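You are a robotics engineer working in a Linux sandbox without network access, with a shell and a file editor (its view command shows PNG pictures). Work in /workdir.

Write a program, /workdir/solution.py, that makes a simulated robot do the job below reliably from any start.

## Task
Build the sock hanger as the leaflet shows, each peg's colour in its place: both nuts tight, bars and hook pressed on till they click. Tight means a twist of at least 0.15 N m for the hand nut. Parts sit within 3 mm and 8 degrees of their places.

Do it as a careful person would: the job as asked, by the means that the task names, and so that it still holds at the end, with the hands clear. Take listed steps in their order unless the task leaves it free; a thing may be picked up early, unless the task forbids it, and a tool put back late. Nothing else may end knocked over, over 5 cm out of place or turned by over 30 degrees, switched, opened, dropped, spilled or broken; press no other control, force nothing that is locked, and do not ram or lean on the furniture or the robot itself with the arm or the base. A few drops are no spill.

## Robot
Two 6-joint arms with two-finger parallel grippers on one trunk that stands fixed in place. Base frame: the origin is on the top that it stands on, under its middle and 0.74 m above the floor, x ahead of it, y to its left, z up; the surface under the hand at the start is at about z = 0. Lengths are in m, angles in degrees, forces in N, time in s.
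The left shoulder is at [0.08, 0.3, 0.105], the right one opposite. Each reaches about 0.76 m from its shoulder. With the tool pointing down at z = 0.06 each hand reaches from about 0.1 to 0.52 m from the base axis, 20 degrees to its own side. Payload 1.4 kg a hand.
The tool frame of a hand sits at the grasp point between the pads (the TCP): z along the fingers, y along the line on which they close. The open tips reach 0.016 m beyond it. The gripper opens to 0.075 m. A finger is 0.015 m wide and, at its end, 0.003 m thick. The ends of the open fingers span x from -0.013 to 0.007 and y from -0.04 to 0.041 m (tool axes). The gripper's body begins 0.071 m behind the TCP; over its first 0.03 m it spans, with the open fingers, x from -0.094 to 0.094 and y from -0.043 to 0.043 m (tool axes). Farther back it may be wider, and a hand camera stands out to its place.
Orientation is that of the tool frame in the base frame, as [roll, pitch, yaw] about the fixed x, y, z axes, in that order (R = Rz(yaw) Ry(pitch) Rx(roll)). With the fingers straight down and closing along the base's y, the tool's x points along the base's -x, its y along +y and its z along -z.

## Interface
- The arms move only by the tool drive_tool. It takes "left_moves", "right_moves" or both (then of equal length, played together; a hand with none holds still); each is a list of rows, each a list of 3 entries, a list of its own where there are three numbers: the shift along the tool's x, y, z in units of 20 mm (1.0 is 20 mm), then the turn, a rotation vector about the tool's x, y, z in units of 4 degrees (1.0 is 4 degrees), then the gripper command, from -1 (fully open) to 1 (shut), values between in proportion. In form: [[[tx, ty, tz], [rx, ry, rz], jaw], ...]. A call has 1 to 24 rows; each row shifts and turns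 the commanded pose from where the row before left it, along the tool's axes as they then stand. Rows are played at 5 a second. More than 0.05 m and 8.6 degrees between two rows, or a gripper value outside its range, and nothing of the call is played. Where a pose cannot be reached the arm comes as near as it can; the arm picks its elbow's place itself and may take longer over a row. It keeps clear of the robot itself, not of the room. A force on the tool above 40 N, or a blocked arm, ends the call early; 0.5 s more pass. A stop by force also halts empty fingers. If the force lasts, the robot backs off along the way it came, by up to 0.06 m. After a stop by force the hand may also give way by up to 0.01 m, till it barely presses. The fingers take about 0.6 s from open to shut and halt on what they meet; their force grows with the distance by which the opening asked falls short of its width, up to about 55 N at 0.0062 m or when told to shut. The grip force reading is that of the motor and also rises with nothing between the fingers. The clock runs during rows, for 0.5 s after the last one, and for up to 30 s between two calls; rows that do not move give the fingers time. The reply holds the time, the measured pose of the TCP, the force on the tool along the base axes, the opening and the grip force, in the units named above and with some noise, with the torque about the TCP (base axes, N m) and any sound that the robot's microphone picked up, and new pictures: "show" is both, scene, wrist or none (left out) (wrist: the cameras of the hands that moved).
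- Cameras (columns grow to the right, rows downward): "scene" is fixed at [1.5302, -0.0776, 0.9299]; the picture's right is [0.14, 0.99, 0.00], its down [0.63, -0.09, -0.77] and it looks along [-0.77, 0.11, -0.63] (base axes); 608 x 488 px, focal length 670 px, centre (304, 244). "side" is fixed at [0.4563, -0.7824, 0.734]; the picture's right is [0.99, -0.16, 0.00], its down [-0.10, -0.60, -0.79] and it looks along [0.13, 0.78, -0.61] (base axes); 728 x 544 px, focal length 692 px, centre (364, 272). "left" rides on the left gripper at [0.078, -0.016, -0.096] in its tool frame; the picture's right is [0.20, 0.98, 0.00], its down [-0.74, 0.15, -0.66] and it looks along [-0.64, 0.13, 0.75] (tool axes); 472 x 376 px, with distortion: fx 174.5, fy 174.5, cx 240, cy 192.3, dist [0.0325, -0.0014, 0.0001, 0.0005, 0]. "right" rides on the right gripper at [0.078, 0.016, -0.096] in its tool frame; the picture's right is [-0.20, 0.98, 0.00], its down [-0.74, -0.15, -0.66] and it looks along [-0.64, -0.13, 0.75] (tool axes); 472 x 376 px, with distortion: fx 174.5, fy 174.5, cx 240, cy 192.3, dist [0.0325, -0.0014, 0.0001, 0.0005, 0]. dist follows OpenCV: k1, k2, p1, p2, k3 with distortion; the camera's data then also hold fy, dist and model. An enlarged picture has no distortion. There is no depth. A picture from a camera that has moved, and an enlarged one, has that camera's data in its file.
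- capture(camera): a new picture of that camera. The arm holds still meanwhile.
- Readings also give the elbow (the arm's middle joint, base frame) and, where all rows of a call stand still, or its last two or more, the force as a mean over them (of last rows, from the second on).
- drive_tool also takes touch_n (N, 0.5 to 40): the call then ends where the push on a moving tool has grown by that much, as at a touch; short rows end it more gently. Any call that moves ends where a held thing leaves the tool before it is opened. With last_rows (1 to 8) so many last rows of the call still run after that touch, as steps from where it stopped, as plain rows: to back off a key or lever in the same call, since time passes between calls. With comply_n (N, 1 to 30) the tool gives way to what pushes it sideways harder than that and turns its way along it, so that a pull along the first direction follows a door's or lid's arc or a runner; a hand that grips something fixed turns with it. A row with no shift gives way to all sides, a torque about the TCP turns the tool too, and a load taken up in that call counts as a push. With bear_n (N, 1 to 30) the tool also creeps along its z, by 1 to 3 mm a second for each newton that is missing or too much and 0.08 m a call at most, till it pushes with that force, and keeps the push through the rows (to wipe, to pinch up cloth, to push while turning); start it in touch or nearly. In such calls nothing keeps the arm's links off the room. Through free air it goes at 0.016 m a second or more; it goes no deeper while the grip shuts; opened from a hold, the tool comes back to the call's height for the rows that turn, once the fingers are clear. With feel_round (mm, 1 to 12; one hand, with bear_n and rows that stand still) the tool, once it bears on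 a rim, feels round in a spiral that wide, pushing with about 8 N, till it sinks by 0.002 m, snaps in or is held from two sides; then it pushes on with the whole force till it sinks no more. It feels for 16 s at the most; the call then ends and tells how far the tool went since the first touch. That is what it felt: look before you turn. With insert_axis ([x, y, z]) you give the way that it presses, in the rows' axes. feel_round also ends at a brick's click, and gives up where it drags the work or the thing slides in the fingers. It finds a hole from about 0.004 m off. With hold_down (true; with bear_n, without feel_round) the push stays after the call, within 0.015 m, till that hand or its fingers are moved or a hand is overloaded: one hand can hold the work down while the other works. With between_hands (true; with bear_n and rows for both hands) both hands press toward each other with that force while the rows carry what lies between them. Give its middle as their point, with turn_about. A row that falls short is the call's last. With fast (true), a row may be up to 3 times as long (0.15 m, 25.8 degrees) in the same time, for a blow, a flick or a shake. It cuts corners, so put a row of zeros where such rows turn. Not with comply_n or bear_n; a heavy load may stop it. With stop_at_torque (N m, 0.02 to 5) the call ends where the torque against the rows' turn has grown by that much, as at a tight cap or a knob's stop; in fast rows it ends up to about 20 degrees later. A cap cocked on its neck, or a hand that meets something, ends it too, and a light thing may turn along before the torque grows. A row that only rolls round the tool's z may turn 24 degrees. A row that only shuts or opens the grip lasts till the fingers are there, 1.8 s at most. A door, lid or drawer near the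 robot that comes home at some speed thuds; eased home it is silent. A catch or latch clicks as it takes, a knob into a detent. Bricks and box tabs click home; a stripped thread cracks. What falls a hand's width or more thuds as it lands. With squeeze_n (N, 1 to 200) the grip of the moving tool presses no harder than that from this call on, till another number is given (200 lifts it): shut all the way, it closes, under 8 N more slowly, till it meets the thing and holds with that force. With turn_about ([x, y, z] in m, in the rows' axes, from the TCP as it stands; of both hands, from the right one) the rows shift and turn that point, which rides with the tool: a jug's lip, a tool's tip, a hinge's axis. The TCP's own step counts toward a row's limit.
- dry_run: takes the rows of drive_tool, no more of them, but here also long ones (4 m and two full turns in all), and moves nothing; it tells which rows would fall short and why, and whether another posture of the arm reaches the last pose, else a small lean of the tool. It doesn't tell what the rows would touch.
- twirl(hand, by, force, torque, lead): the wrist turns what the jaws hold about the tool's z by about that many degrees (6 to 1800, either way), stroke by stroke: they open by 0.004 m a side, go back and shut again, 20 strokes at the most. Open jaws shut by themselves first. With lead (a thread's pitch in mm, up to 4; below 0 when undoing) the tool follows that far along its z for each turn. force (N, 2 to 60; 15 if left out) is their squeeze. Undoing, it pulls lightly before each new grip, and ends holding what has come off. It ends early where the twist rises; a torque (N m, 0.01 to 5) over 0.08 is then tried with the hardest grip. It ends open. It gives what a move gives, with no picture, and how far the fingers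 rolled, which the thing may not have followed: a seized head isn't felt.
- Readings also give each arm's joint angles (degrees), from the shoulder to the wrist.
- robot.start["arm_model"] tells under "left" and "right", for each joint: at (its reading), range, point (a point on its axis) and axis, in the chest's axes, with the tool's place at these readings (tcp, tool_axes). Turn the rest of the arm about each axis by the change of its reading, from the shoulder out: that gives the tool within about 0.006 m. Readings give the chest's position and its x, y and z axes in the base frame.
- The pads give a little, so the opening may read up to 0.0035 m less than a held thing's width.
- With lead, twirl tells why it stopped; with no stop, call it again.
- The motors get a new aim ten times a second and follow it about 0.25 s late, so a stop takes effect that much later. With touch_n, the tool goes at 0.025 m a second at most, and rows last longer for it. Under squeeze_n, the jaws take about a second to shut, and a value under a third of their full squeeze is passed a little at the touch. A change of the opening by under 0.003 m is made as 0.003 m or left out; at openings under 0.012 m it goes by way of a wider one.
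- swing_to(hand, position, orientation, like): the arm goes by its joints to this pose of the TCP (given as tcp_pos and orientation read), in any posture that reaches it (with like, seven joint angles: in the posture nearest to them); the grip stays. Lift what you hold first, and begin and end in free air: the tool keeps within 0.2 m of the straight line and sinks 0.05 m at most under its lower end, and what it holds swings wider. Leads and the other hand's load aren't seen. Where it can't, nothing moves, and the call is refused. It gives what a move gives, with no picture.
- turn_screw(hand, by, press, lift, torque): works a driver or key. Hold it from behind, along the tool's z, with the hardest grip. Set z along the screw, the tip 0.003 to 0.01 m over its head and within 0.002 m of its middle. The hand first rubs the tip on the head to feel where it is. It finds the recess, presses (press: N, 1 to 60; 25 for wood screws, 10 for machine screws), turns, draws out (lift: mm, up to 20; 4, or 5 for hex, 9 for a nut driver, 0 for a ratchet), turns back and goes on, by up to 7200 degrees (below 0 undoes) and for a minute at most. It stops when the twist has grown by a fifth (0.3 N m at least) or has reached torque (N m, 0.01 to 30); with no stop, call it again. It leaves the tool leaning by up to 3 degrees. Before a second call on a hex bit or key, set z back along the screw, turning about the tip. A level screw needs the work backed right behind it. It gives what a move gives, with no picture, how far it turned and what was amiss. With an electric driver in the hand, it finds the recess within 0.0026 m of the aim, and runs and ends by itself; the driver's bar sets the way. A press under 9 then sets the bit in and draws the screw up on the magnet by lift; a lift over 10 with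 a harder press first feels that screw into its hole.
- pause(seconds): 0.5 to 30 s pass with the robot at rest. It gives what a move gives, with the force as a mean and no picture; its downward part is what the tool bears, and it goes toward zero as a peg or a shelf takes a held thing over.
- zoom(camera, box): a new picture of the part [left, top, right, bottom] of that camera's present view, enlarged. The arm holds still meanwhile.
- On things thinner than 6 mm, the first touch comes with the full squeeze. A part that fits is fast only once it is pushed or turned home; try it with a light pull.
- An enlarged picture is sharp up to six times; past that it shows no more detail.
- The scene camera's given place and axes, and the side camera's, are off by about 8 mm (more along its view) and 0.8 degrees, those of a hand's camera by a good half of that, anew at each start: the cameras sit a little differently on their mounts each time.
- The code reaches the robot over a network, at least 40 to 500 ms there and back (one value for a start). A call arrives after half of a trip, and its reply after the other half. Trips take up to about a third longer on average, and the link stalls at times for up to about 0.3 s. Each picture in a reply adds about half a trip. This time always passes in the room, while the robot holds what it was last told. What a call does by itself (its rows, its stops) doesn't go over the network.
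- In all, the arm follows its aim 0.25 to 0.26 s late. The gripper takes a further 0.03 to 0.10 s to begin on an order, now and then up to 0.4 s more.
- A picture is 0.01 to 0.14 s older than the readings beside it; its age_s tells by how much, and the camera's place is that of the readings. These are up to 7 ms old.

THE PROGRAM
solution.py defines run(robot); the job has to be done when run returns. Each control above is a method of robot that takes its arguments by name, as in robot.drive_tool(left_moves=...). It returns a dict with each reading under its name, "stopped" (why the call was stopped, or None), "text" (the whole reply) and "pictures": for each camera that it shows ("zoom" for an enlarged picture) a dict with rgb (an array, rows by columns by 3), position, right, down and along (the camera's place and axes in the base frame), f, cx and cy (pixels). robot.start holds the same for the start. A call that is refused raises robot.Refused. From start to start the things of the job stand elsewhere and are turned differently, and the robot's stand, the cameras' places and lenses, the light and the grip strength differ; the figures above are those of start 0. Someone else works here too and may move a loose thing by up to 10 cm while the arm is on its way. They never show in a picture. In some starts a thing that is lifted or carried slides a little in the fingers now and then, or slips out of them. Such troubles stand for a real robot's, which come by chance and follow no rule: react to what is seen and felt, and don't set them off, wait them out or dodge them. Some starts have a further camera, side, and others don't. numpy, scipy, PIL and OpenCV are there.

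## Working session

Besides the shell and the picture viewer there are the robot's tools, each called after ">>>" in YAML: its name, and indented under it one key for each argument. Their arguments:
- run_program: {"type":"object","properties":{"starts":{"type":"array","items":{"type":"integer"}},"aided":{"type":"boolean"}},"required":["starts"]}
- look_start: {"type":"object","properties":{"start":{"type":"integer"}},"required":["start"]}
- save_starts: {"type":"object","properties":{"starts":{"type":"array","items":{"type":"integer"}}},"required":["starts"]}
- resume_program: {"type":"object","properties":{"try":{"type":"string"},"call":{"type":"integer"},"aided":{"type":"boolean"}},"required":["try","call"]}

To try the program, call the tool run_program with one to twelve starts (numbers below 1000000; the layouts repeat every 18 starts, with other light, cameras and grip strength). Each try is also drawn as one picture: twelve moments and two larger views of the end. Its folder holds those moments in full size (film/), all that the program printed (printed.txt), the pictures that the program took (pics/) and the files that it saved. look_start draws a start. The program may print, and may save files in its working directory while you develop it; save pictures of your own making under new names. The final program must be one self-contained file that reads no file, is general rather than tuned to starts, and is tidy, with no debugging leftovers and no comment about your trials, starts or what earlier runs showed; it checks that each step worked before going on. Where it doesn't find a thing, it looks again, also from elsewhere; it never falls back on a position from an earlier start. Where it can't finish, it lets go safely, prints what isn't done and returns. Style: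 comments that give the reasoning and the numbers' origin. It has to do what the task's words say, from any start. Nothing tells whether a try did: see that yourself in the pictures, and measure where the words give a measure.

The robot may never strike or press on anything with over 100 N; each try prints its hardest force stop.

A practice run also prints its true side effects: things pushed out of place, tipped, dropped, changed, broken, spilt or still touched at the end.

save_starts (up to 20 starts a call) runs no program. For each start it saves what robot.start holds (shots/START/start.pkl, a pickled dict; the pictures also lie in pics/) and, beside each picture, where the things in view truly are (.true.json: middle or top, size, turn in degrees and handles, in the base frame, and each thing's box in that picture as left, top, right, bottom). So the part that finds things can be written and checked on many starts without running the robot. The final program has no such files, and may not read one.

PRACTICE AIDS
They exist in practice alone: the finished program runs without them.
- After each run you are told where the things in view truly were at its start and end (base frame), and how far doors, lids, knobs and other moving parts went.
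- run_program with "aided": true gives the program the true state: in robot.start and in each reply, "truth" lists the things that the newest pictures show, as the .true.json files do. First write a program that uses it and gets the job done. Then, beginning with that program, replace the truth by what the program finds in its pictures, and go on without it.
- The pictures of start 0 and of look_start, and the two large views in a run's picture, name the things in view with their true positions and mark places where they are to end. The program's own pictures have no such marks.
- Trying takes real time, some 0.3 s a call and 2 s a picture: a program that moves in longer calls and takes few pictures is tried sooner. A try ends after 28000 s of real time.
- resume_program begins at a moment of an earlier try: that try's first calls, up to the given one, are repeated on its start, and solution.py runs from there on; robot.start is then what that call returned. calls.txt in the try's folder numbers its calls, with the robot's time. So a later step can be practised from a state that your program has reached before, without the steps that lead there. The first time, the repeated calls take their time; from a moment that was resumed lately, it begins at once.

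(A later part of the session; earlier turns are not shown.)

View /workdir/view/m123.png

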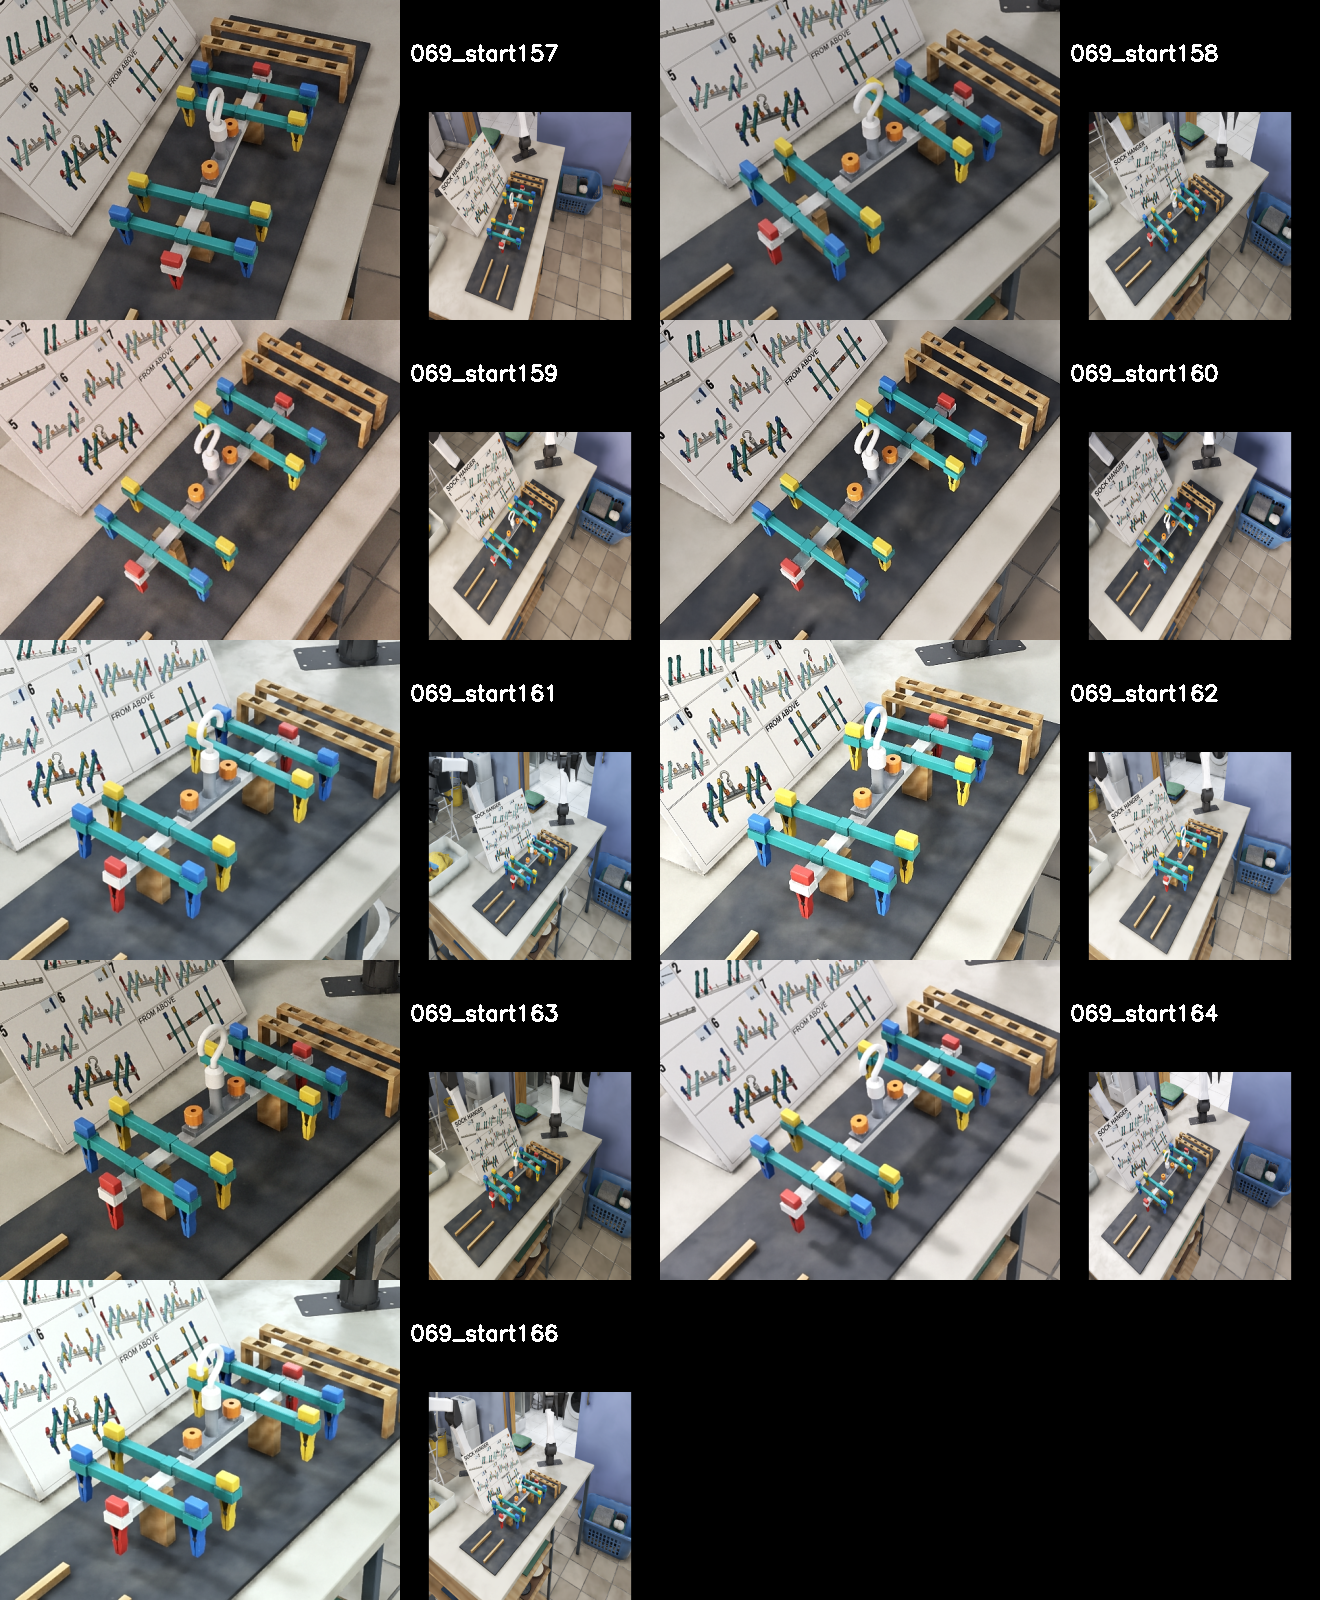

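```bash
cd /workdir; sed -n 285,345p runs/069_start159/trace.txt | cut -c1-210; echo ======; sed -n 255,285p runs/069_start162/trace.txt | cut -c1-210; ls runs/069_start159; ls dev/*.py | tr '\n' ' ' | fold -w 220
```

```text
[207 389s] fit 200 0.76/777 left:0.8,0.1 cpu0.2
[208 391s]   grip [ 0.66 -0.36 -0.39]
[211 397s]   push right 1.5 [ 0.55  0.13 -5.67] [-0.2   0.03 -0.26] [ 2.3 -0.5  7.7] [-0.25  1.52  0.71  0.69 -0.25 -0.49]
[212 398s]   push left 1.5 [-0.47  0.41 -0.47] [ 0.06 -0.28  0.1 ] [ 4.1 -3.4  3.6] [ 0.07 -0.2   0.5  -0.28  0.74  0.47]
[213 400s]   push right 4 [-0.46  0.82  0.54] [ 1.   -0.29  0.01] [7.  1.8 6.5] [ 0.04  1.32  1.19  2.7   0.55 -0.52]
[214 401s]   push left 4 [-0.8   0.29 -2.58] [ 0.27  0.02 -0.11] [ 2.7 -2.2 11.6] [-0.11  2.    1.91 -1.19  1.96  0.38]
[215 402s]   push right 7 [ 0.31  0.17 -0.28] [1.25 1.19 0.28] [4.1 0.6 8. ] [-0.26  3.7   1.68  5.32  0.95  0.77]
[216 404s]   push right 10 [-0.89  0.55 -1.63] [-1.9   0.55 -0.02] [-2.7 -1.2 10.6] [ 0.4   4.96  2.02  7.46  2.39 -0.6 ]
[217 405s]   push right 13 [-0.85 -0.71 -1.34] [ 1.34 -1.05  0.01] [ 4.1  1.4 13.4] [-0.23  3.94  4.27  8.89  1.7  -0.27]
[218 406s] EXTRA {'heard': 'snap'}
[218 406s]   push right 14 [-0.67 -0.27 -3.32] [-0.46  1.92  0.18] [-7.7 -0.4 12.2] [-0.31  6.8   2.67 10.44  2.19  0.52]
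[219 408s]   push right 6 [-0.51  0.5  -1.37] [ 0.37 -0.32  0.09] [-1.4  1.   6.4] [ 0.22  1.63  1.43  4.36  1.33 -0.22]
[220 409s]   push right 4 [-0.05  0.15 -1.83] [ 0.06 -0.08  0.13] [-8.7 -0.9  2. ] [-0.24  2.81  0.14  3.67  0.41  0.64]
[222 411s]   push left 7 [-1.64  0.5  -3.13] [1.08 1.68 0.26] [-3.   3.6  5.3] [-0.38  2.75  0.47  0.06  2.   -0.19]
[223 413s]   push left 10 [-2.13  0.04 -3.89] [-1.58  0.65 -0.15] [ 1.6 -1.1  7.9] [ 0.31  1.72  2.06 -0.3   3.71  0.44]
[224 414s]   push left 13 [-2.91  0.57 -5.17] [ 0.77 -0.67  0.32] [ 3.4 -0.6 12.9] [-0.59  2.64  2.72  0.13  3.73 -0.43]
[225 415s]   push left 14 [-3.04  0.23 -5.96] [-0.19  2.76  0.25] [-3.3  2.4 11.1] [ 0.13  4.61  1.81 -0.37  5.01  0.77]
[226 417s]   push left 15 [-3.01  0.59 -6.3 ] [-1.03 -0.94  0.15] [ 1.7 -2.2 14.8] [0.1  3.28 3.06 0.47 5.05 0.42]
[227 418s] STOPPED swing_to stopped (left hand): the force on the tool passed its limit at 40 N (the readings are from after the stop); the commanded pose is now the measured one
[227 418s] EXTRA {'heard': 'snap'}
[227 418s]   push left 16 [ -3.27   2.17 -14.14] [1.52 2.12 0.34] [-0.4  0.9  0.4] None
[228 420s]   push left 8 [-1.43 -1.34 -9.24] [ 0.26 -0.03  0.05] [ 0.7 -2.8 10.8] [ 0.41  1.68  2.17 -0.77  3.16  0.76]
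[229 421s]   push left 4 [-0.78 -1.68 -3.85] [ 0.14 -0.44  0.05] [-6.1  2.7  4.6] [ 0.44  2.54  0.25 -0.01  1.78  0.86]
[231 424s]   push right 1.5 [-0.11 -0.72 -1.08] [-0.08  0.02  0.02] [4.5 1.1 4.5] [ 0.07  0.58  1.27 -0.12  0.36  0.44]
[232 425s]   push left 1.5 [-0.62 -1.29 -2.71] [0.06 0.17 0.13] [-6.5  3.3  0. ] [ 0.34  1.1  -0.27  0.04  0.53  0.74]
[233 427s]   push right 0 [-0.2  -1.01 -1.45] [-0.42  0.22 -0.03] [-7.6 -2.4 -0.2] [-0.02  0.85 -0.35 -0.07  0.06  0.39]
[234 428s]   push left 0 [-0.26 -0.39 -1.09] [-0.01  0.27 -0.05] [-7.   4.7  0.9] [ 0.2   0.51 -0.61  0.13 -0.04  0.42]
[241 437s] fit 201 0.91/806 tray:1.2,0.1(0.95/363) cpu0.2
[241 437s] tray [ 0.54 -1.07 -0.    0.    0.    0.05]
[244 440s] fit 202 0.93/857 right:1.3,0.2 cam:0.2,0.0 bar:0.4,0.7(0.85/191) spine:0.3,0.8(0.94/234) cpu0.3
[244 440s] bar [-0.05  0.35 -0.15  0.68  0.01 -0.28] spine [ 0.63 -0.13  0.16  0.98  0.    0.05]
[246 440s] fit 203 0.87/1603 left:1.1,0.2 cam:1.2,0.0 bar:0.3,1.4(0.73/270) spine:0.7,0.6(0.93/205) cpu0.4
[246 440s] bar [ 0.24 -0.13  0.2  -0.34  1.35 -0.21] spine [ 0.02  0.21  0.09  0.43 -0.21  0.17]
[246 440s] press right bar (36, 90) 10.8 34.0 36
[251 453s] fit 204 0.86/932 right:0.8,0.1 cam:2.0,0.0 bar:0.4,0.7(0.88/232) spine:0.5,0.3(0.88/343) cpu0.2
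[254 458s] fit 205 0.90/329 right:0.7,0.2 cpu0.1
[256 462s]   grip [-0.27 -1.74 -1.11]
[259 468s]   push right 1.5 [-0.31 -0.02 -3.91] [-0.05 -0.23 -0.01] [5.8 0.9 4. ] [ 0.18 -0.41  0.12  0.74  0.38  0.43]
[260 469s]   push right 4 [-0.88 -0.73 -9.75] [-0.25 -0.01  0.06] [-4.9 -1.2  0.3] [-0.35  0.46  0.87  2.12 -0.06  0.08]
[261 470s]   push right 7 [ -1.62  -0.74 -12.96] [1.08 1.47 0.31] [6.1 3.3 7.5] [-0.39  1.55  1.52  4.26  0.55  0.59]
[262 472s]   push right 10 [ -2.54  -1.03 -15.91] [-2.3   0.49  0.27] [-4.7 -3.2  8.6] [ 0.26  5.01  1.32  6.63  1.77 -0.29]
[263 473s] EXTRA {'heard': 'snap'}
[263 473s]   push right 13 [-1.53 -1.14 -9.47] [ 1.86 -1.13  0.06] [ 3.5  1.8 15.7] [-0.26  4.59  3.86  7.8   1.9   0.45]
[264 474s]   push right 5 [-1.19 -0.21 -5.21] [ 0.16 -0.13  0.22] [-3.1  0.8  5. ] [-0.36  3.34  1.04  3.26  0.17  0.29]
[265 476s]   push right 4 [-1.12 -0.17 -4.89] [-0.15 -0.01  0.2 ] [-6.6 -1.4  2.4] [-0.39  2.59  0.63  2.78  0.35  0.55]
[267 479s]   push right 1.5 [-1.24 -0.45 -4.42] [-0.2   0.04  0.12] [-8.3 -1.6  0. ] [-0.37  0.61 -0.59  1.54 -0.25  0.44]
[268 480s]   push right 0 [-0.75 -0.28 -4.35] [-0.65  0.23  0.07] [-9.  -3.6 -0.3] [-0.33  0.4  -0.18 -0.   -0.37  0.09]
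[272 484s] fit 206 0.91/907 tray:1.1,0.0(0.95/397) cpu0.2
[272 484s] tray [-0.52 -0.91  0.    0.   -0.   -0.04]
[275 487s] fit 207 0.85/945 right:1.7,0.2 cam:1.4,0.0 bar:0.6,0.5(0.85/241) spine:0.7,0.1(0.87/347) cpu0.3
[275 487s] bar [-0.29  0.51 -0.24 -0.4   0.29 -0.03] spine [-0.1  -0.35  0.29  0.6   0.06 -0.01]
[275 487s] press right bar (30, 90) 12.4 34.0 44
[278 492s] fit 208 0.87/1202 right:1.2,0.3 cam:3.1,0.0 bar:0.3,1.2(0.85/240) spine:0.5,0.2(0.84/269) cpu0.3
[280 496s] fit 209 0.79/525 right:0.3,0.0 cpu0.2
[283 500s]   grip [-0.41 -0.17  0.37]
[285 505s] STOPPED drive_tool stopped in row 1 (right hand): the held thing left the tool; the commanded pose is now the measured one
[289 511s] TROUBLE the jaws did not close on the bar
[290 511s] fit 210 0.92/826 tray:0.5,0.0(0.94/393) cpu0.2
[290 511s] tray [-0.47  0.16 -0.    0.    0.    0.01]
[291 511s] fit 211 0.00/0 blue:0.0,0.0(0.00/0) cpu0.0
[291 511s] fit 212 0.97/29 blue:0.5,1.0(0.97/29) cpu0.0
======
[234 332s]   push left 4 [ -1.15  -0.94 -10.54] [-0.19  0.56 -0.08] [ 2.8 -2.4  1.8] [ 0.35 -0.14  0.66 -0.51  0.57  0.39]
[235 332s]   push right 7 [ -0.81  -1.15 -11.61] [ 1.02  1.16 -0.03] [8.  1.6 7.5] [-0.37  2.1   1.27  4.67  0.45  0.36]
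[236 334s]   push right 10 [ -0.49  -1.29 -14.58] [-2.44  0.61 -0.23] [-5.9 -1.5  7.2] [ 0.37  4.56  2.18  6.34  2.33 -0.48]
[237 335s]   push right 13 [ -1.79  -2.19 -15.32] [ 0.85 -1.08 -0.14] [ 4.   2.2 13.4] [-0.34  4.34  3.74  8.19  1.3  -0.27]
[238 336s]   push right 14 [ -1.15  -2.   -16.98] [-0.91  2.18  0.12] [-4.8 -1.3 12.1] [-0.24  6.4   3.21  8.72  2.19  0.38]
[239 337s]   push right 15 [ -1.37  -1.87 -16.23] [-1.16 -0.66 -0.1 ] [ 1.8  0.2 14.6] [ 0.48  5.34  3.71  9.52  3.33 -0.42]
[240 338s]   push right 16 [ -1.56  -2.31 -16.8 ] [1.34 0.81 0.09] [ 3.3  1.3 15.2] [-0.22  5.45  4.68 10.03  2.53  0.39]
[241 339s]   push right 17 [ -1.38  -1.5  -17.72] [-1.98  1.85 -0.01] [-4.7 -1.6 15.2] [ 0.4   7.68  3.65 10.76  4.   -0.43]
[242 340s]   push right 18 [ -2.28  -2.7  -18.51] [-0.05 -0.87  0.  ] [ 2.3  0.6 17.1] [ 0.37  6.11  5.15 11.42  3.62 -0.22]
[243 341s]   push right 19 [ -1.74  -2.27 -19.05] [-0.05  2.06 -0.2 ] [-3.2 -1.1 19.1] [-0.35  8.44  4.32 12.46  2.9   0.06]
[244 342s]   push right 20 [ -2.2   -1.88 -19.55] [-2.41  0.53 -0.16] [-3.8 -1.5 18.1] [ 0.4   8.53  4.89 12.52  4.11 -0.55]
[245 343s]   push right 21 [ -2.78  -3.18 -20.53] [ 0.89 -0.03 -0.1 ] [ 3.8  1.8 19.5] [-0.29  7.43  5.45 14.01  3.01  0.24]
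[246 344s]   push right 22 [ -2.09  -2.28 -21.27] [-1.75  2.58  0.15] [-3.2 -0.4 20.6] [-0.17  9.36  4.99 13.72  4.    0.02]
[247 345s]   push right 23 [ -2.66  -2.58 -20.51] [-1.4  -0.82 -0.  ] [ 3.3  0.4 21.4] [ 0.31  7.84  6.59 14.3   4.11 -0.17]
[248 346s]   push right 24 [ -2.71  -3.18 -21.07] [0.6  1.29 0.21] [ 0.1  0.8 20.4] [-0.39  8.69  5.99 15.67  3.82  0.54]
[249 347s]   push right 25 [ -2.77  -2.19 -26.39] [-3.14  2.05 -0.08] [-3.9 -1.9 23.1] [ 0.39  9.8   6.17 15.27  5.28 -0.57]
[250 349s] STOPPED swing_to stopped (right hand): the force on the tool passed its limit at 40 N (the readings are from after the stop); the commanded pose is now the measured one
[250 349s] EXTRA {'heard': 'snap'}
[250 349s]   push right 26 [-0.46  2.42 -7.21] [ 2.55 -1.13  0.05] [-0.8 -1.4  0.3] None
[251 350s]   push right 18 [ -1.07  -4.17 -18.66] [-1.96  0.4  -0.33] [ 0.2  1.3 17.8] [-0.33  7.32  3.9  11.71  2.77 -0.15]
[252 351s]   push right 10 [ -0.7   -3.55 -15.89] [-0.77 -0.01 -0.27] [0.1 1.4 9.8] [-0.25  3.38  2.61  5.62  0.73 -0.24]
[253 352s]   push right 4 [ -0.19  -2.46 -11.97] [-0.43 -0.17 -0.14] [-7.1 -1.2  1. ] [-0.23  2.77  1.02  1.09 -0.17 -0.14]
[255 354s]   push left 7 [  0.16  -2.69 -14.24] [ 0.55  1.55 -0.1 ] [-5.4  3.9  5. ] [-0.15  2.74  0.08  0.51  0.94 -0.24]
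[256 355s]   push left 10 [ -0.35  -2.43 -15.16] [-2.38  0.28 -0.03] [ 2.9 -2.5  9.1] [ 0.48  1.59  2.1  -0.71  2.51  0.59]
[257 356s]   push left 13 [ -0.8   -1.98 -15.91] [ 0.31 -1.07  0.05] [ 3.6 -1.3 12.4] [-0.4   2.54  2.76 -0.3   2.25 -0.39]
[258 357s]   push left 14 [ -1.17  -2.25 -16.28] [-0.78  2.45  0.04] [-5.3  2.  12.5] [ 0.37  4.66  2.09 -0.84  3.7   0.69]
[259 358s]   push left 15 [ -1.4   -1.67 -16.81] [-1.4  -1.17 -0.11] [ 2.2 -3.2 14.8] [ 0.4   3.17  2.86 -0.01  3.8   0.36]
[260 359s]   push left 16 [ -1.75  -1.75 -17.12] [1.26 0.99 0.1 ] [-3.6  3.7 15. ] [-0.22  5.22  2.42 -0.2   3.74 -0.09]
[261 360s]   push left 17 [ -1.89  -1.86 -17.48] [-1.61  1.74 -0.14] [-3.5  0.9 16.1] [ 0.59  5.57  2.21 -0.31  4.57  0.67]
[262 361s]   push left 18 [ -1.77  -1.56 -17.58] [-0.34 -1.44  0.3 ] [ 2.8 -0.2 17.5] [-0.35  3.9   3.59  0.23  3.53 -0.16]
[263 362s]   push left 19 [ -2.48  -1.79 -17.7 ] [-0.24  2.59  0.16] [-3.7  2.3 16.9] [-0.38  5.92  3.06 -1.08  3.94 -0.08]
calls.txt
cp_back.pkl
cp_bars.pkl
cp_blue.pkl
cp_end.pkl
cp_hook.pkl
cp_loose.pkl
cp_nut1.pkl
cp_nut2.pkl
cp_over.pkl
cp_parked.pkl
cp_post.pkl
cp_read.pkl
cp_ready.pkl
cp_red.pkl
cp_staged.pkl
cp_yellow.pkl
film
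film.png
log.pkl
pics
printed.txt
solution.py
trace.txt
dev/aims.py dev/an17.py dev/an5.py dev/ba.py dev/ba0.py dev/ba2.py dev/barz.py dev/bias.py dev/calib.py dev/calls.py dev/drift.py dev/drops.py dev/e10.py dev/e11.py dev/e12.py dev/e13.py dev/e14.py dev/e15.py dev/e16.py 
dev/e17.py dev/e18.py dev/e19.py dev/e2.py dev/e20.py dev/e21.py dev/e22.py dev/e23.py dev/e24.py dev/e25.py dev/e26.py dev/e27.py dev/e28.py dev/e29.py dev/e3.py dev/e30.py dev/e31.py dev/e32.py dev/e33.py dev/e34.py de
v/e35.py dev/e36.py dev/e37.py dev/e38.py dev/e39.py dev/e4.py dev/e5.py dev/e6.py dev/e7.py dev/e8.py dev/e9.py dev/ed.py dev/ends.py dev/ends1.py dev/env.py dev/explib.py dev/far.py dev/far2.py dev/feas.py dev/final_05
5.py dev/final_058.py dev/final_062.py dev/final_068.py dev/fing0.py dev/fing1.py dev/firstlook.py dev/flip.py dev/flush.py dev/flush2.py dev/gapstat.py dev/gba.py dev/h141.py dev/held.py dev/hooks.py dev/jlog.py dev/kin
0.py dev/leaf.py dev/leaf2.py dev/leaf3.py dev/leaf4.py dev/leaf5.py dev/lean.py dev/lean2.py dev/lg.py dev/lint.py dev/mock.py dev/model.py dev/montage.py dev/nutmap.py dev/nutmc.py dev/nutmc2.py dev/nutmc3.py dev/nutmc
4.py dev/off.py dev/ov.py dev/pecks.py dev/pf.py dev/pfl.py dev/post1.py dev/post2.py dev/post3.py dev/pp.py dev/probe.py dev/reads.py dev/refit.py dev/replay.py dev/right.py dev/sim.py dev/snaps.py dev/st111.py dev/st11
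1b.py dev/st111c.py dev/st111d.py dev/strokes.py dev/sv.py dev/t1.py dev/t10.py dev/t11.py dev/t12.py dev/t2.py dev/t3.py dev/t4.py dev/t5.py dev/t6.py dev/t7.py dev/t8.py dev/t9.py dev/tight.py dev/tri.py dev/xlib.py de
v/zm.py 
```

```bash
cd /workdir; grep -n "def press_bars" -B2 -A40 solution.py; grep -n "def press_home" -A70 solution.py
```

```text
2833-        raise Trouble('no click was heard')
2834-
2835:    def press_bars(self):
2836-        """The spine would tip in its cradle if an outer bar were pressed alone."""
2837-        left, right = self.arms
2838-        for team in ({right: self.bars[3], left: self.bars[0]}, {right: self.bars[2]}, {right: self.bars[1]}):
2839-            self.press_home(team)
2840-
2841-    def put_post(self):
2842-        self.bring(self.named('post', self.tray), stations(self.spine, places(0, 0, 0), STUD_HEIGHT, [1]))
2843-
2844-    def tighten(self, nut):
2845-        """Runs a nut down in a light grip, counting the turns, and then twists it in a hard one till the
2846-        wrist feels twice the twist that is asked for. The pads hold about 0.01 N m for each newton."""
2847-        def stud():
2848-            return shift(*apply(self.spine.world(), (math.copysign(STUD * MM, nut.T[0, 3]), 0, 0)))
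2849-
2850-        stroke, arm = max(((self.stroke(arm, nut, stud()[:3, 3]), arm) for arm in self.arms), key=lambda pair: len(pair[0]))
2851-        if len(stroke) < 8:
2852-            raise Trouble('neither arm can turn the nut')
2853-        to_go, stops, squeeze = (nut.T[2, 3] / MM - PLATE - 0.3) * 2 * math.pi, [], 40  # the pitch is 1 mm
2854-        self.rest(self.other(arm))
2855-        self.travel(arm, arm.hover(stud() @ stroke[0]), NUT_OPENING)
2856-        try:
2857-            for count in range(int(10 * 360 / (3 * len(stroke)))):
2858-                if count % 5 == 0 or stops:
2859-                    nut.cov, self.spine.cov = spread((0.3, 0.3, 1), 0.3), spine_doubt()
2860-                    self.keep(self.look(arm, cube(nut.world()[:3, 3], 0.06), [nut, self.spine]))
2861-                if to_go > 0:
2862-                    turned, _ = self.turn(arm, stud() @ stroke, 15, 1.25)
2863-                else:
2864-                    turned, stopped = self.turn(arm, stud() @ stroke, squeeze, 0.8, stop_at_torque=0.3)
2865-                    stops.append(stopped)
2866-                    squeeze += 5 * (to_go < -200 * DEG and not stopped)
2867-                    if stops[-2:] == [True, True] or sum(stops) == 3:  # a single stop could be the joints' friction
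2868-                        self.fast.add(nut)
2869-                        return
2870-                to_go -= turned
2871-                nut.T[2, 3] = max(PLATE * MM, nut.T[2, 3] - turned / (2 * math.pi) * MM)
2872-        finally:
2873-            self.back_off(arm, NUT_OPENING)
2874-            self.refit_tray()
2875-
2813:    def press_home(self, team):
2814-        """Presses till each part has clicked, each time in a stronger hold, and looks at them.
2815-        Of two parts, the one that then stands higher is the likelier to be loose, and is pressed first."""
2816-        for arm in self.arms:
2817-            arm.heard = ''
2818-        for attempt in range(5):
2819-            try:
2820-                self.press(team, 0.5 * (1 + attempt))
2821-                self.refit_tray()
2822-                for arm, part in team.items():
2823-                    part.T[2, 3] = self.ends[part][0].goal[2, 3] if part in self.fast else part.T[2, 3]
2824-                    part.T[:3, :3] = rot_z(round(yaw_of(part.T) / math.pi) * math.pi)
2825-                    self.check(arm, part)
2826-            except Trouble as trouble:
2827-                trouble.report()
2828-                for part in set(team.values()) - self.fast:
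2829-                    self.restore(part)
2830-            if self.fast.issuperset(team.values()):
2831-                return
2832-            team = dict(sorted(team.items(), key=lambda pair: -pair[1].T[2, 3]))
2833-        raise Trouble('no click was heard')
2834-
2835-    def press_bars(self):
2836-        """The spine would tip in its cradle if an outer bar were pressed alone."""
2837-        left, right = self.arms
2838-        for team in ({right: self.bars[3], left: self.bars[0]}, {right: self.bars[2]}, {right: self.bars[1]}):
2839-            self.press_home(team)
2840-
2841-    def put_post(self):
2842-        self.bring(self.named('post', self.tray), stations(self.spine, places(0, 0, 0), STUD_HEIGHT, [1]))
2843-
2844-    def tighten(self, nut):
2845-        """Runs a nut down in a light grip, counting the turns, and then twists it in a hard one till the
2846-        wrist feels twice the twist that is asked for. The pads hold about 0.01 N m for each newton."""
2847-        def stud():
2848-            return shift(*apply(self.spine.world(), (math.copysign(STUD * MM, nut.T[0, 3]), 0, 0)))
2849-
2850-        stroke, arm = max(((self.stroke(arm, nut, stud()[:3, 3]), arm) for arm in self.arms), key=lambda pair: len(pair[0]))
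2851-        if len(stroke) < 8:
2852-            raise Trouble('neither arm can turn the nut')
2853-        to_go, stops, squeeze = (nut.T[2, 3] / MM - PLATE - 0.3) * 2 * math.pi, [], 40  # the pitch is 1 mm
2854-        self.rest(self.other(arm))
2855-        self.travel(arm, arm.hover(stud() @ stroke[0]), NUT_OPENING)
2856-        try:
2857-            for count in range(int(10 * 360 / (3 * len(stroke)))):
2858-                if count % 5 == 0 or stops:
2859-                    nut.cov, self.spine.cov = spread((0.3, 0.3, 1), 0.3), spine_doubt()
2860-                    self.keep(self.look(arm, cube(nut.world()[:3, 3], 0.06), [nut, self.spine]))
2861-                if to_go > 0:
2862-                    turned, _ = self.turn(arm, stud() @ stroke, 15, 1.25)
2863-                else:
2864-                    turned, stopped = self.turn(arm, stud() @ stroke, squeeze, 0.8, stop_at_torque=0.3)
2865-                    stops.append(stopped)
2866-                    squeeze += 5 * (to_go < -200 * DEG and not stopped)
2867-                    if stops[-2:] == [True, True] or sum(stops) == 3:  # a single stop could be the joints' friction
2868-                        self.fast.add(nut)
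2869-                        return
2870-                to_go -= turned
2871-                nut.T[2, 3] = max(PLATE * MM, nut.T[2, 3] - turned / (2 * math.pi) * MM)
2872-        finally:
2873-            self.back_off(arm, NUT_OPENING)
2874-            self.refit_tray()
2875-
2876-    def put_nut(self, side):
2877-        ends = stations(self.spine, places(side * STUD, 0, PLATE, ANY_TURN), STUD_HEIGHT - PLATE, [10])
2878-        nut = self.bring(self.named('nut', self.tray), ends)
2879-        for _ in range(3):
2880-            try:
2881-                self.tighten(nut)
2882-            except Trouble as trouble:
2883-                trouble.report()
```

```bash
cd /workdir; for d in runs/069_*; do echo "$(basename $d): snaps $(grep -c "heard.*snap" $d/trace.txt) pops $(grep -c "heard.*pop" $d/trace.txt) thuds $(grep -c "heard.*thud" $d/trace.txt)"; done; grep -n "heard\|TROUBLE\|checkpoint bars" runs/069_start159/trace.txt | cut -c1-140; for s in 158 161 163 164 166; do echo == $s; grep -n "TROUBLE" -B2 -A7 runs/069_start$s/trace.txt | cut -c1-150; done; md5sum solution.py
```

```text
069_start157: snaps 5 pops 0 thuds 0
069_start158: snaps 5 pops 0 thuds 0
069_start159: snaps 5 pops 0 thuds 0
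069_start160: snaps 5 pops 0 thuds 0
069_start161: snaps 6 pops 1 thuds 0
069_start162: snaps 5 pops 0 thuds 0
069_start163: snaps 5 pops 0 thuds 0
069_start164: snaps 5 pops 0 thuds 0
069_start166: snaps 5 pops 0 thuds 0
294:[218 406s] EXTRA {'heard': 'snap'}
304:[227 418s] EXTRA {'heard': 'snap'}
326:[263 473s] EXTRA {'heard': 'snap'}
341:[289 511s] TROUBLE the jaws did not close on the bar
373:[308 538s] EXTRA {'heard': 'snap'}
383:[319 549s] checkpoint bars
753:[1020 1991s] EXTRA {'heard': 'snap'}
== 158
409-[531 856s] plan nut 2.3 236 [('right', [23.0, -185.0, 0.0], (41, 105), 111), ('right', [-38.0, -1.0, 105.0], (42, 79), 56)]
410-[534 862s] fit 196 0.76/626 right:1.0,0.2 cam:1.0,0.1 nut:3.2,0.0(0.14/65) cpu0.3
411:[534 862s] TROUBLE the nut is not where it was
412-[537 865s] fit 197 0.92/978 tray:0.1,0.0(0.97/462) cpu0.2
413-[537 865s] tray [ 0.01 -0.08 -0.    0.   -0.    0.01]
414-[538 865s] fit 198 0.00/0 blue:0.0,0.0(0.00/0) cpu0.0
415-[538 865s] fit 199 0.00/0 blue:0.0,0.0(0.00/0) cpu0.0
416-[538 865s] fit 200 0.00/0 blue:0.0,0.0(0.00/0) cpu0.0
417-[538 865s] fit 201 0.00/0 yellow:0.0,0.0(0.00/0) cpu0.0
418-[538 865s] fit 202 0.00/0 yellow:0.0,0.0(0.00/0) cpu0.0
== 161
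529-[736 1201s] fit 233 0.71/1388 BAD[0.5, 0.83] x5 left:2.3,0.6 cam:0.9,0.1 blue:1.8,0.9(0.72/86) cpu1.9
530-[737 1201s] fit 234 0.66/1901 BAD[0.55, 0.84, 0.5] x5 left:3.0,0.9 cam:0.9,0.1 blue:0.9,0.5(0.67/128) cpu4.9
531:[737 1201s] TROUBLE the blue peg is not where it was
532-[740 1214s] fit 235 0.84/931 tray:0.0,0.0(0.82/434) cpu0.4
533-[740 1214s] tray [ 0.   -0.01 -0.    0.    0.   -0.  ]
534-[741 1214s] fit 236 0.93/42 blue:0.3,1.8(0.93/42) cpu0.0
535-[741 1214s] fit 237 0.97/34 blue:0.3,0.8(0.97/34) cpu0.0
536-[741 1214s] fit 238 1.00/30 blue:0.3,0.5(1.00/30) cpu0.0
537-[741 1214s] fit 239 0.81/32 yellow:0.2,0.4(0.81/32) cpu0.0
538-[741 1214s] fit 240 1.00/28 yellow:0.3,0.2(1.00/28) cpu0.0
== 163
706-[877 1323s]   lift 0.018 [-0.77  0.13 14.69] [-0.08  0.44 -0.08] [ 1.3  2.5 -1. ]
707-[878 1325s] STOPPED drive_tool stopped in row 3 (right hand): the held thing left the tool; the commanded pose is now the measured one
708:[878 1325s] TROUBLE the yellow peg slipped from the fingers
709-[879 1326s] STOPPED swing_to stopped (right hand): the held thing left the tool; the commanded pose is now the measured one
710-[882 1328s] fit 363 0.92/964 tray:0.6,0.1(0.92/461) cpu0.3
711-[882 1328s] tray [ 0.14 -0.56 -0.    0.   -0.   -0.06]
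712-[883 1328s] fit 364 0.93/30 yellow:0.9,1.0(0.93/30) cpu0.0
713-[883 1328s] fit 365 1.00/28 red:0.3,0.5(1.00/28) cpu0.0
714-[883 1328s] fit 366 0.97/33 red:0.4,0.6(0.97/33) cpu0.0
715-[883 1328s] fit 367 0.60/47 hook:0.4,0.8(0.60/47) cpu0.0
== 164
601-[824 1271s] fit 261 0.78/481 right:0.9,0.1 cpu0.2
602-[825 1272s]   grip [ 1.16 -0.13 -1.33]
603:[826 1274s] TROUBLE the jaws did not close on the yellow peg
604-[829 1276s] fit 262 0.68/966 tray:0.5,0.1(0.93/459) cpu0.2
605-[829 1276s] tray [ 0.12 -0.53  0.    0.    0.   -0.06]
606-[830 1276s] fit 263 0.92/38 yellow:0.6,0.6(0.92/38) cpu0.0
607-[830 1276s] fit 264 0.93/28 yellow:0.5,1.1(0.93/28) cpu0.0
608-[830 1276s] fit 265 1.00/24 red:0.4,0.7(1.00/24) cpu0.0
609-[830 1276s] fit 266 0.92/26 red:0.7,0.8(0.92/26) cpu0.0
610-[830 1276s] fit 267 0.61/49 hook:0.5,0.2(0.61/49) cpu0.0
== 166
345-[336 428s] plan nut 2.5 414 [('right', [32.0, -183.0, 0.0], (47, 110), 111), ('right', [38.0, -0.0, 105.0], (47, 90), 58)]
346-[340 440s] fit 178 0.71/797 right:1.5,0.4 cam:1.5,0.0 nut:3.7,0.0(0.15/73) cpu0.3
347:[340 440s] TROUBLE the nut is not where it was
348-[343 443s] fit 179 0.84/953 tray:0.1,0.0(0.76/426) cpu0.3
349-[343 443s] tray [-0.04  0.08 -0.    0.   -0.    0.04]
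350-[344 443s] fit 180 0.00/0 blue:0.0,0.0(0.00/0) cpu0.0
351-[344 443s] fit 181 0.00/0 blue:0.0,0.0(0.00/0) cpu0.0
352-[344 443s] fit 182 0.00/0 blue:0.0,0.0(0.00/0) cpu0.0
353-[344 443s] fit 183 0.00/0 blue:0.0,0.0(0.00/0) cpu0.0
354-[344 443s] fit 184 0.00/0 yellow:0.0,0.0(0.00/0) cpu0.0
f93cf5881e78615daf388ec761a0126d  solution.py
```

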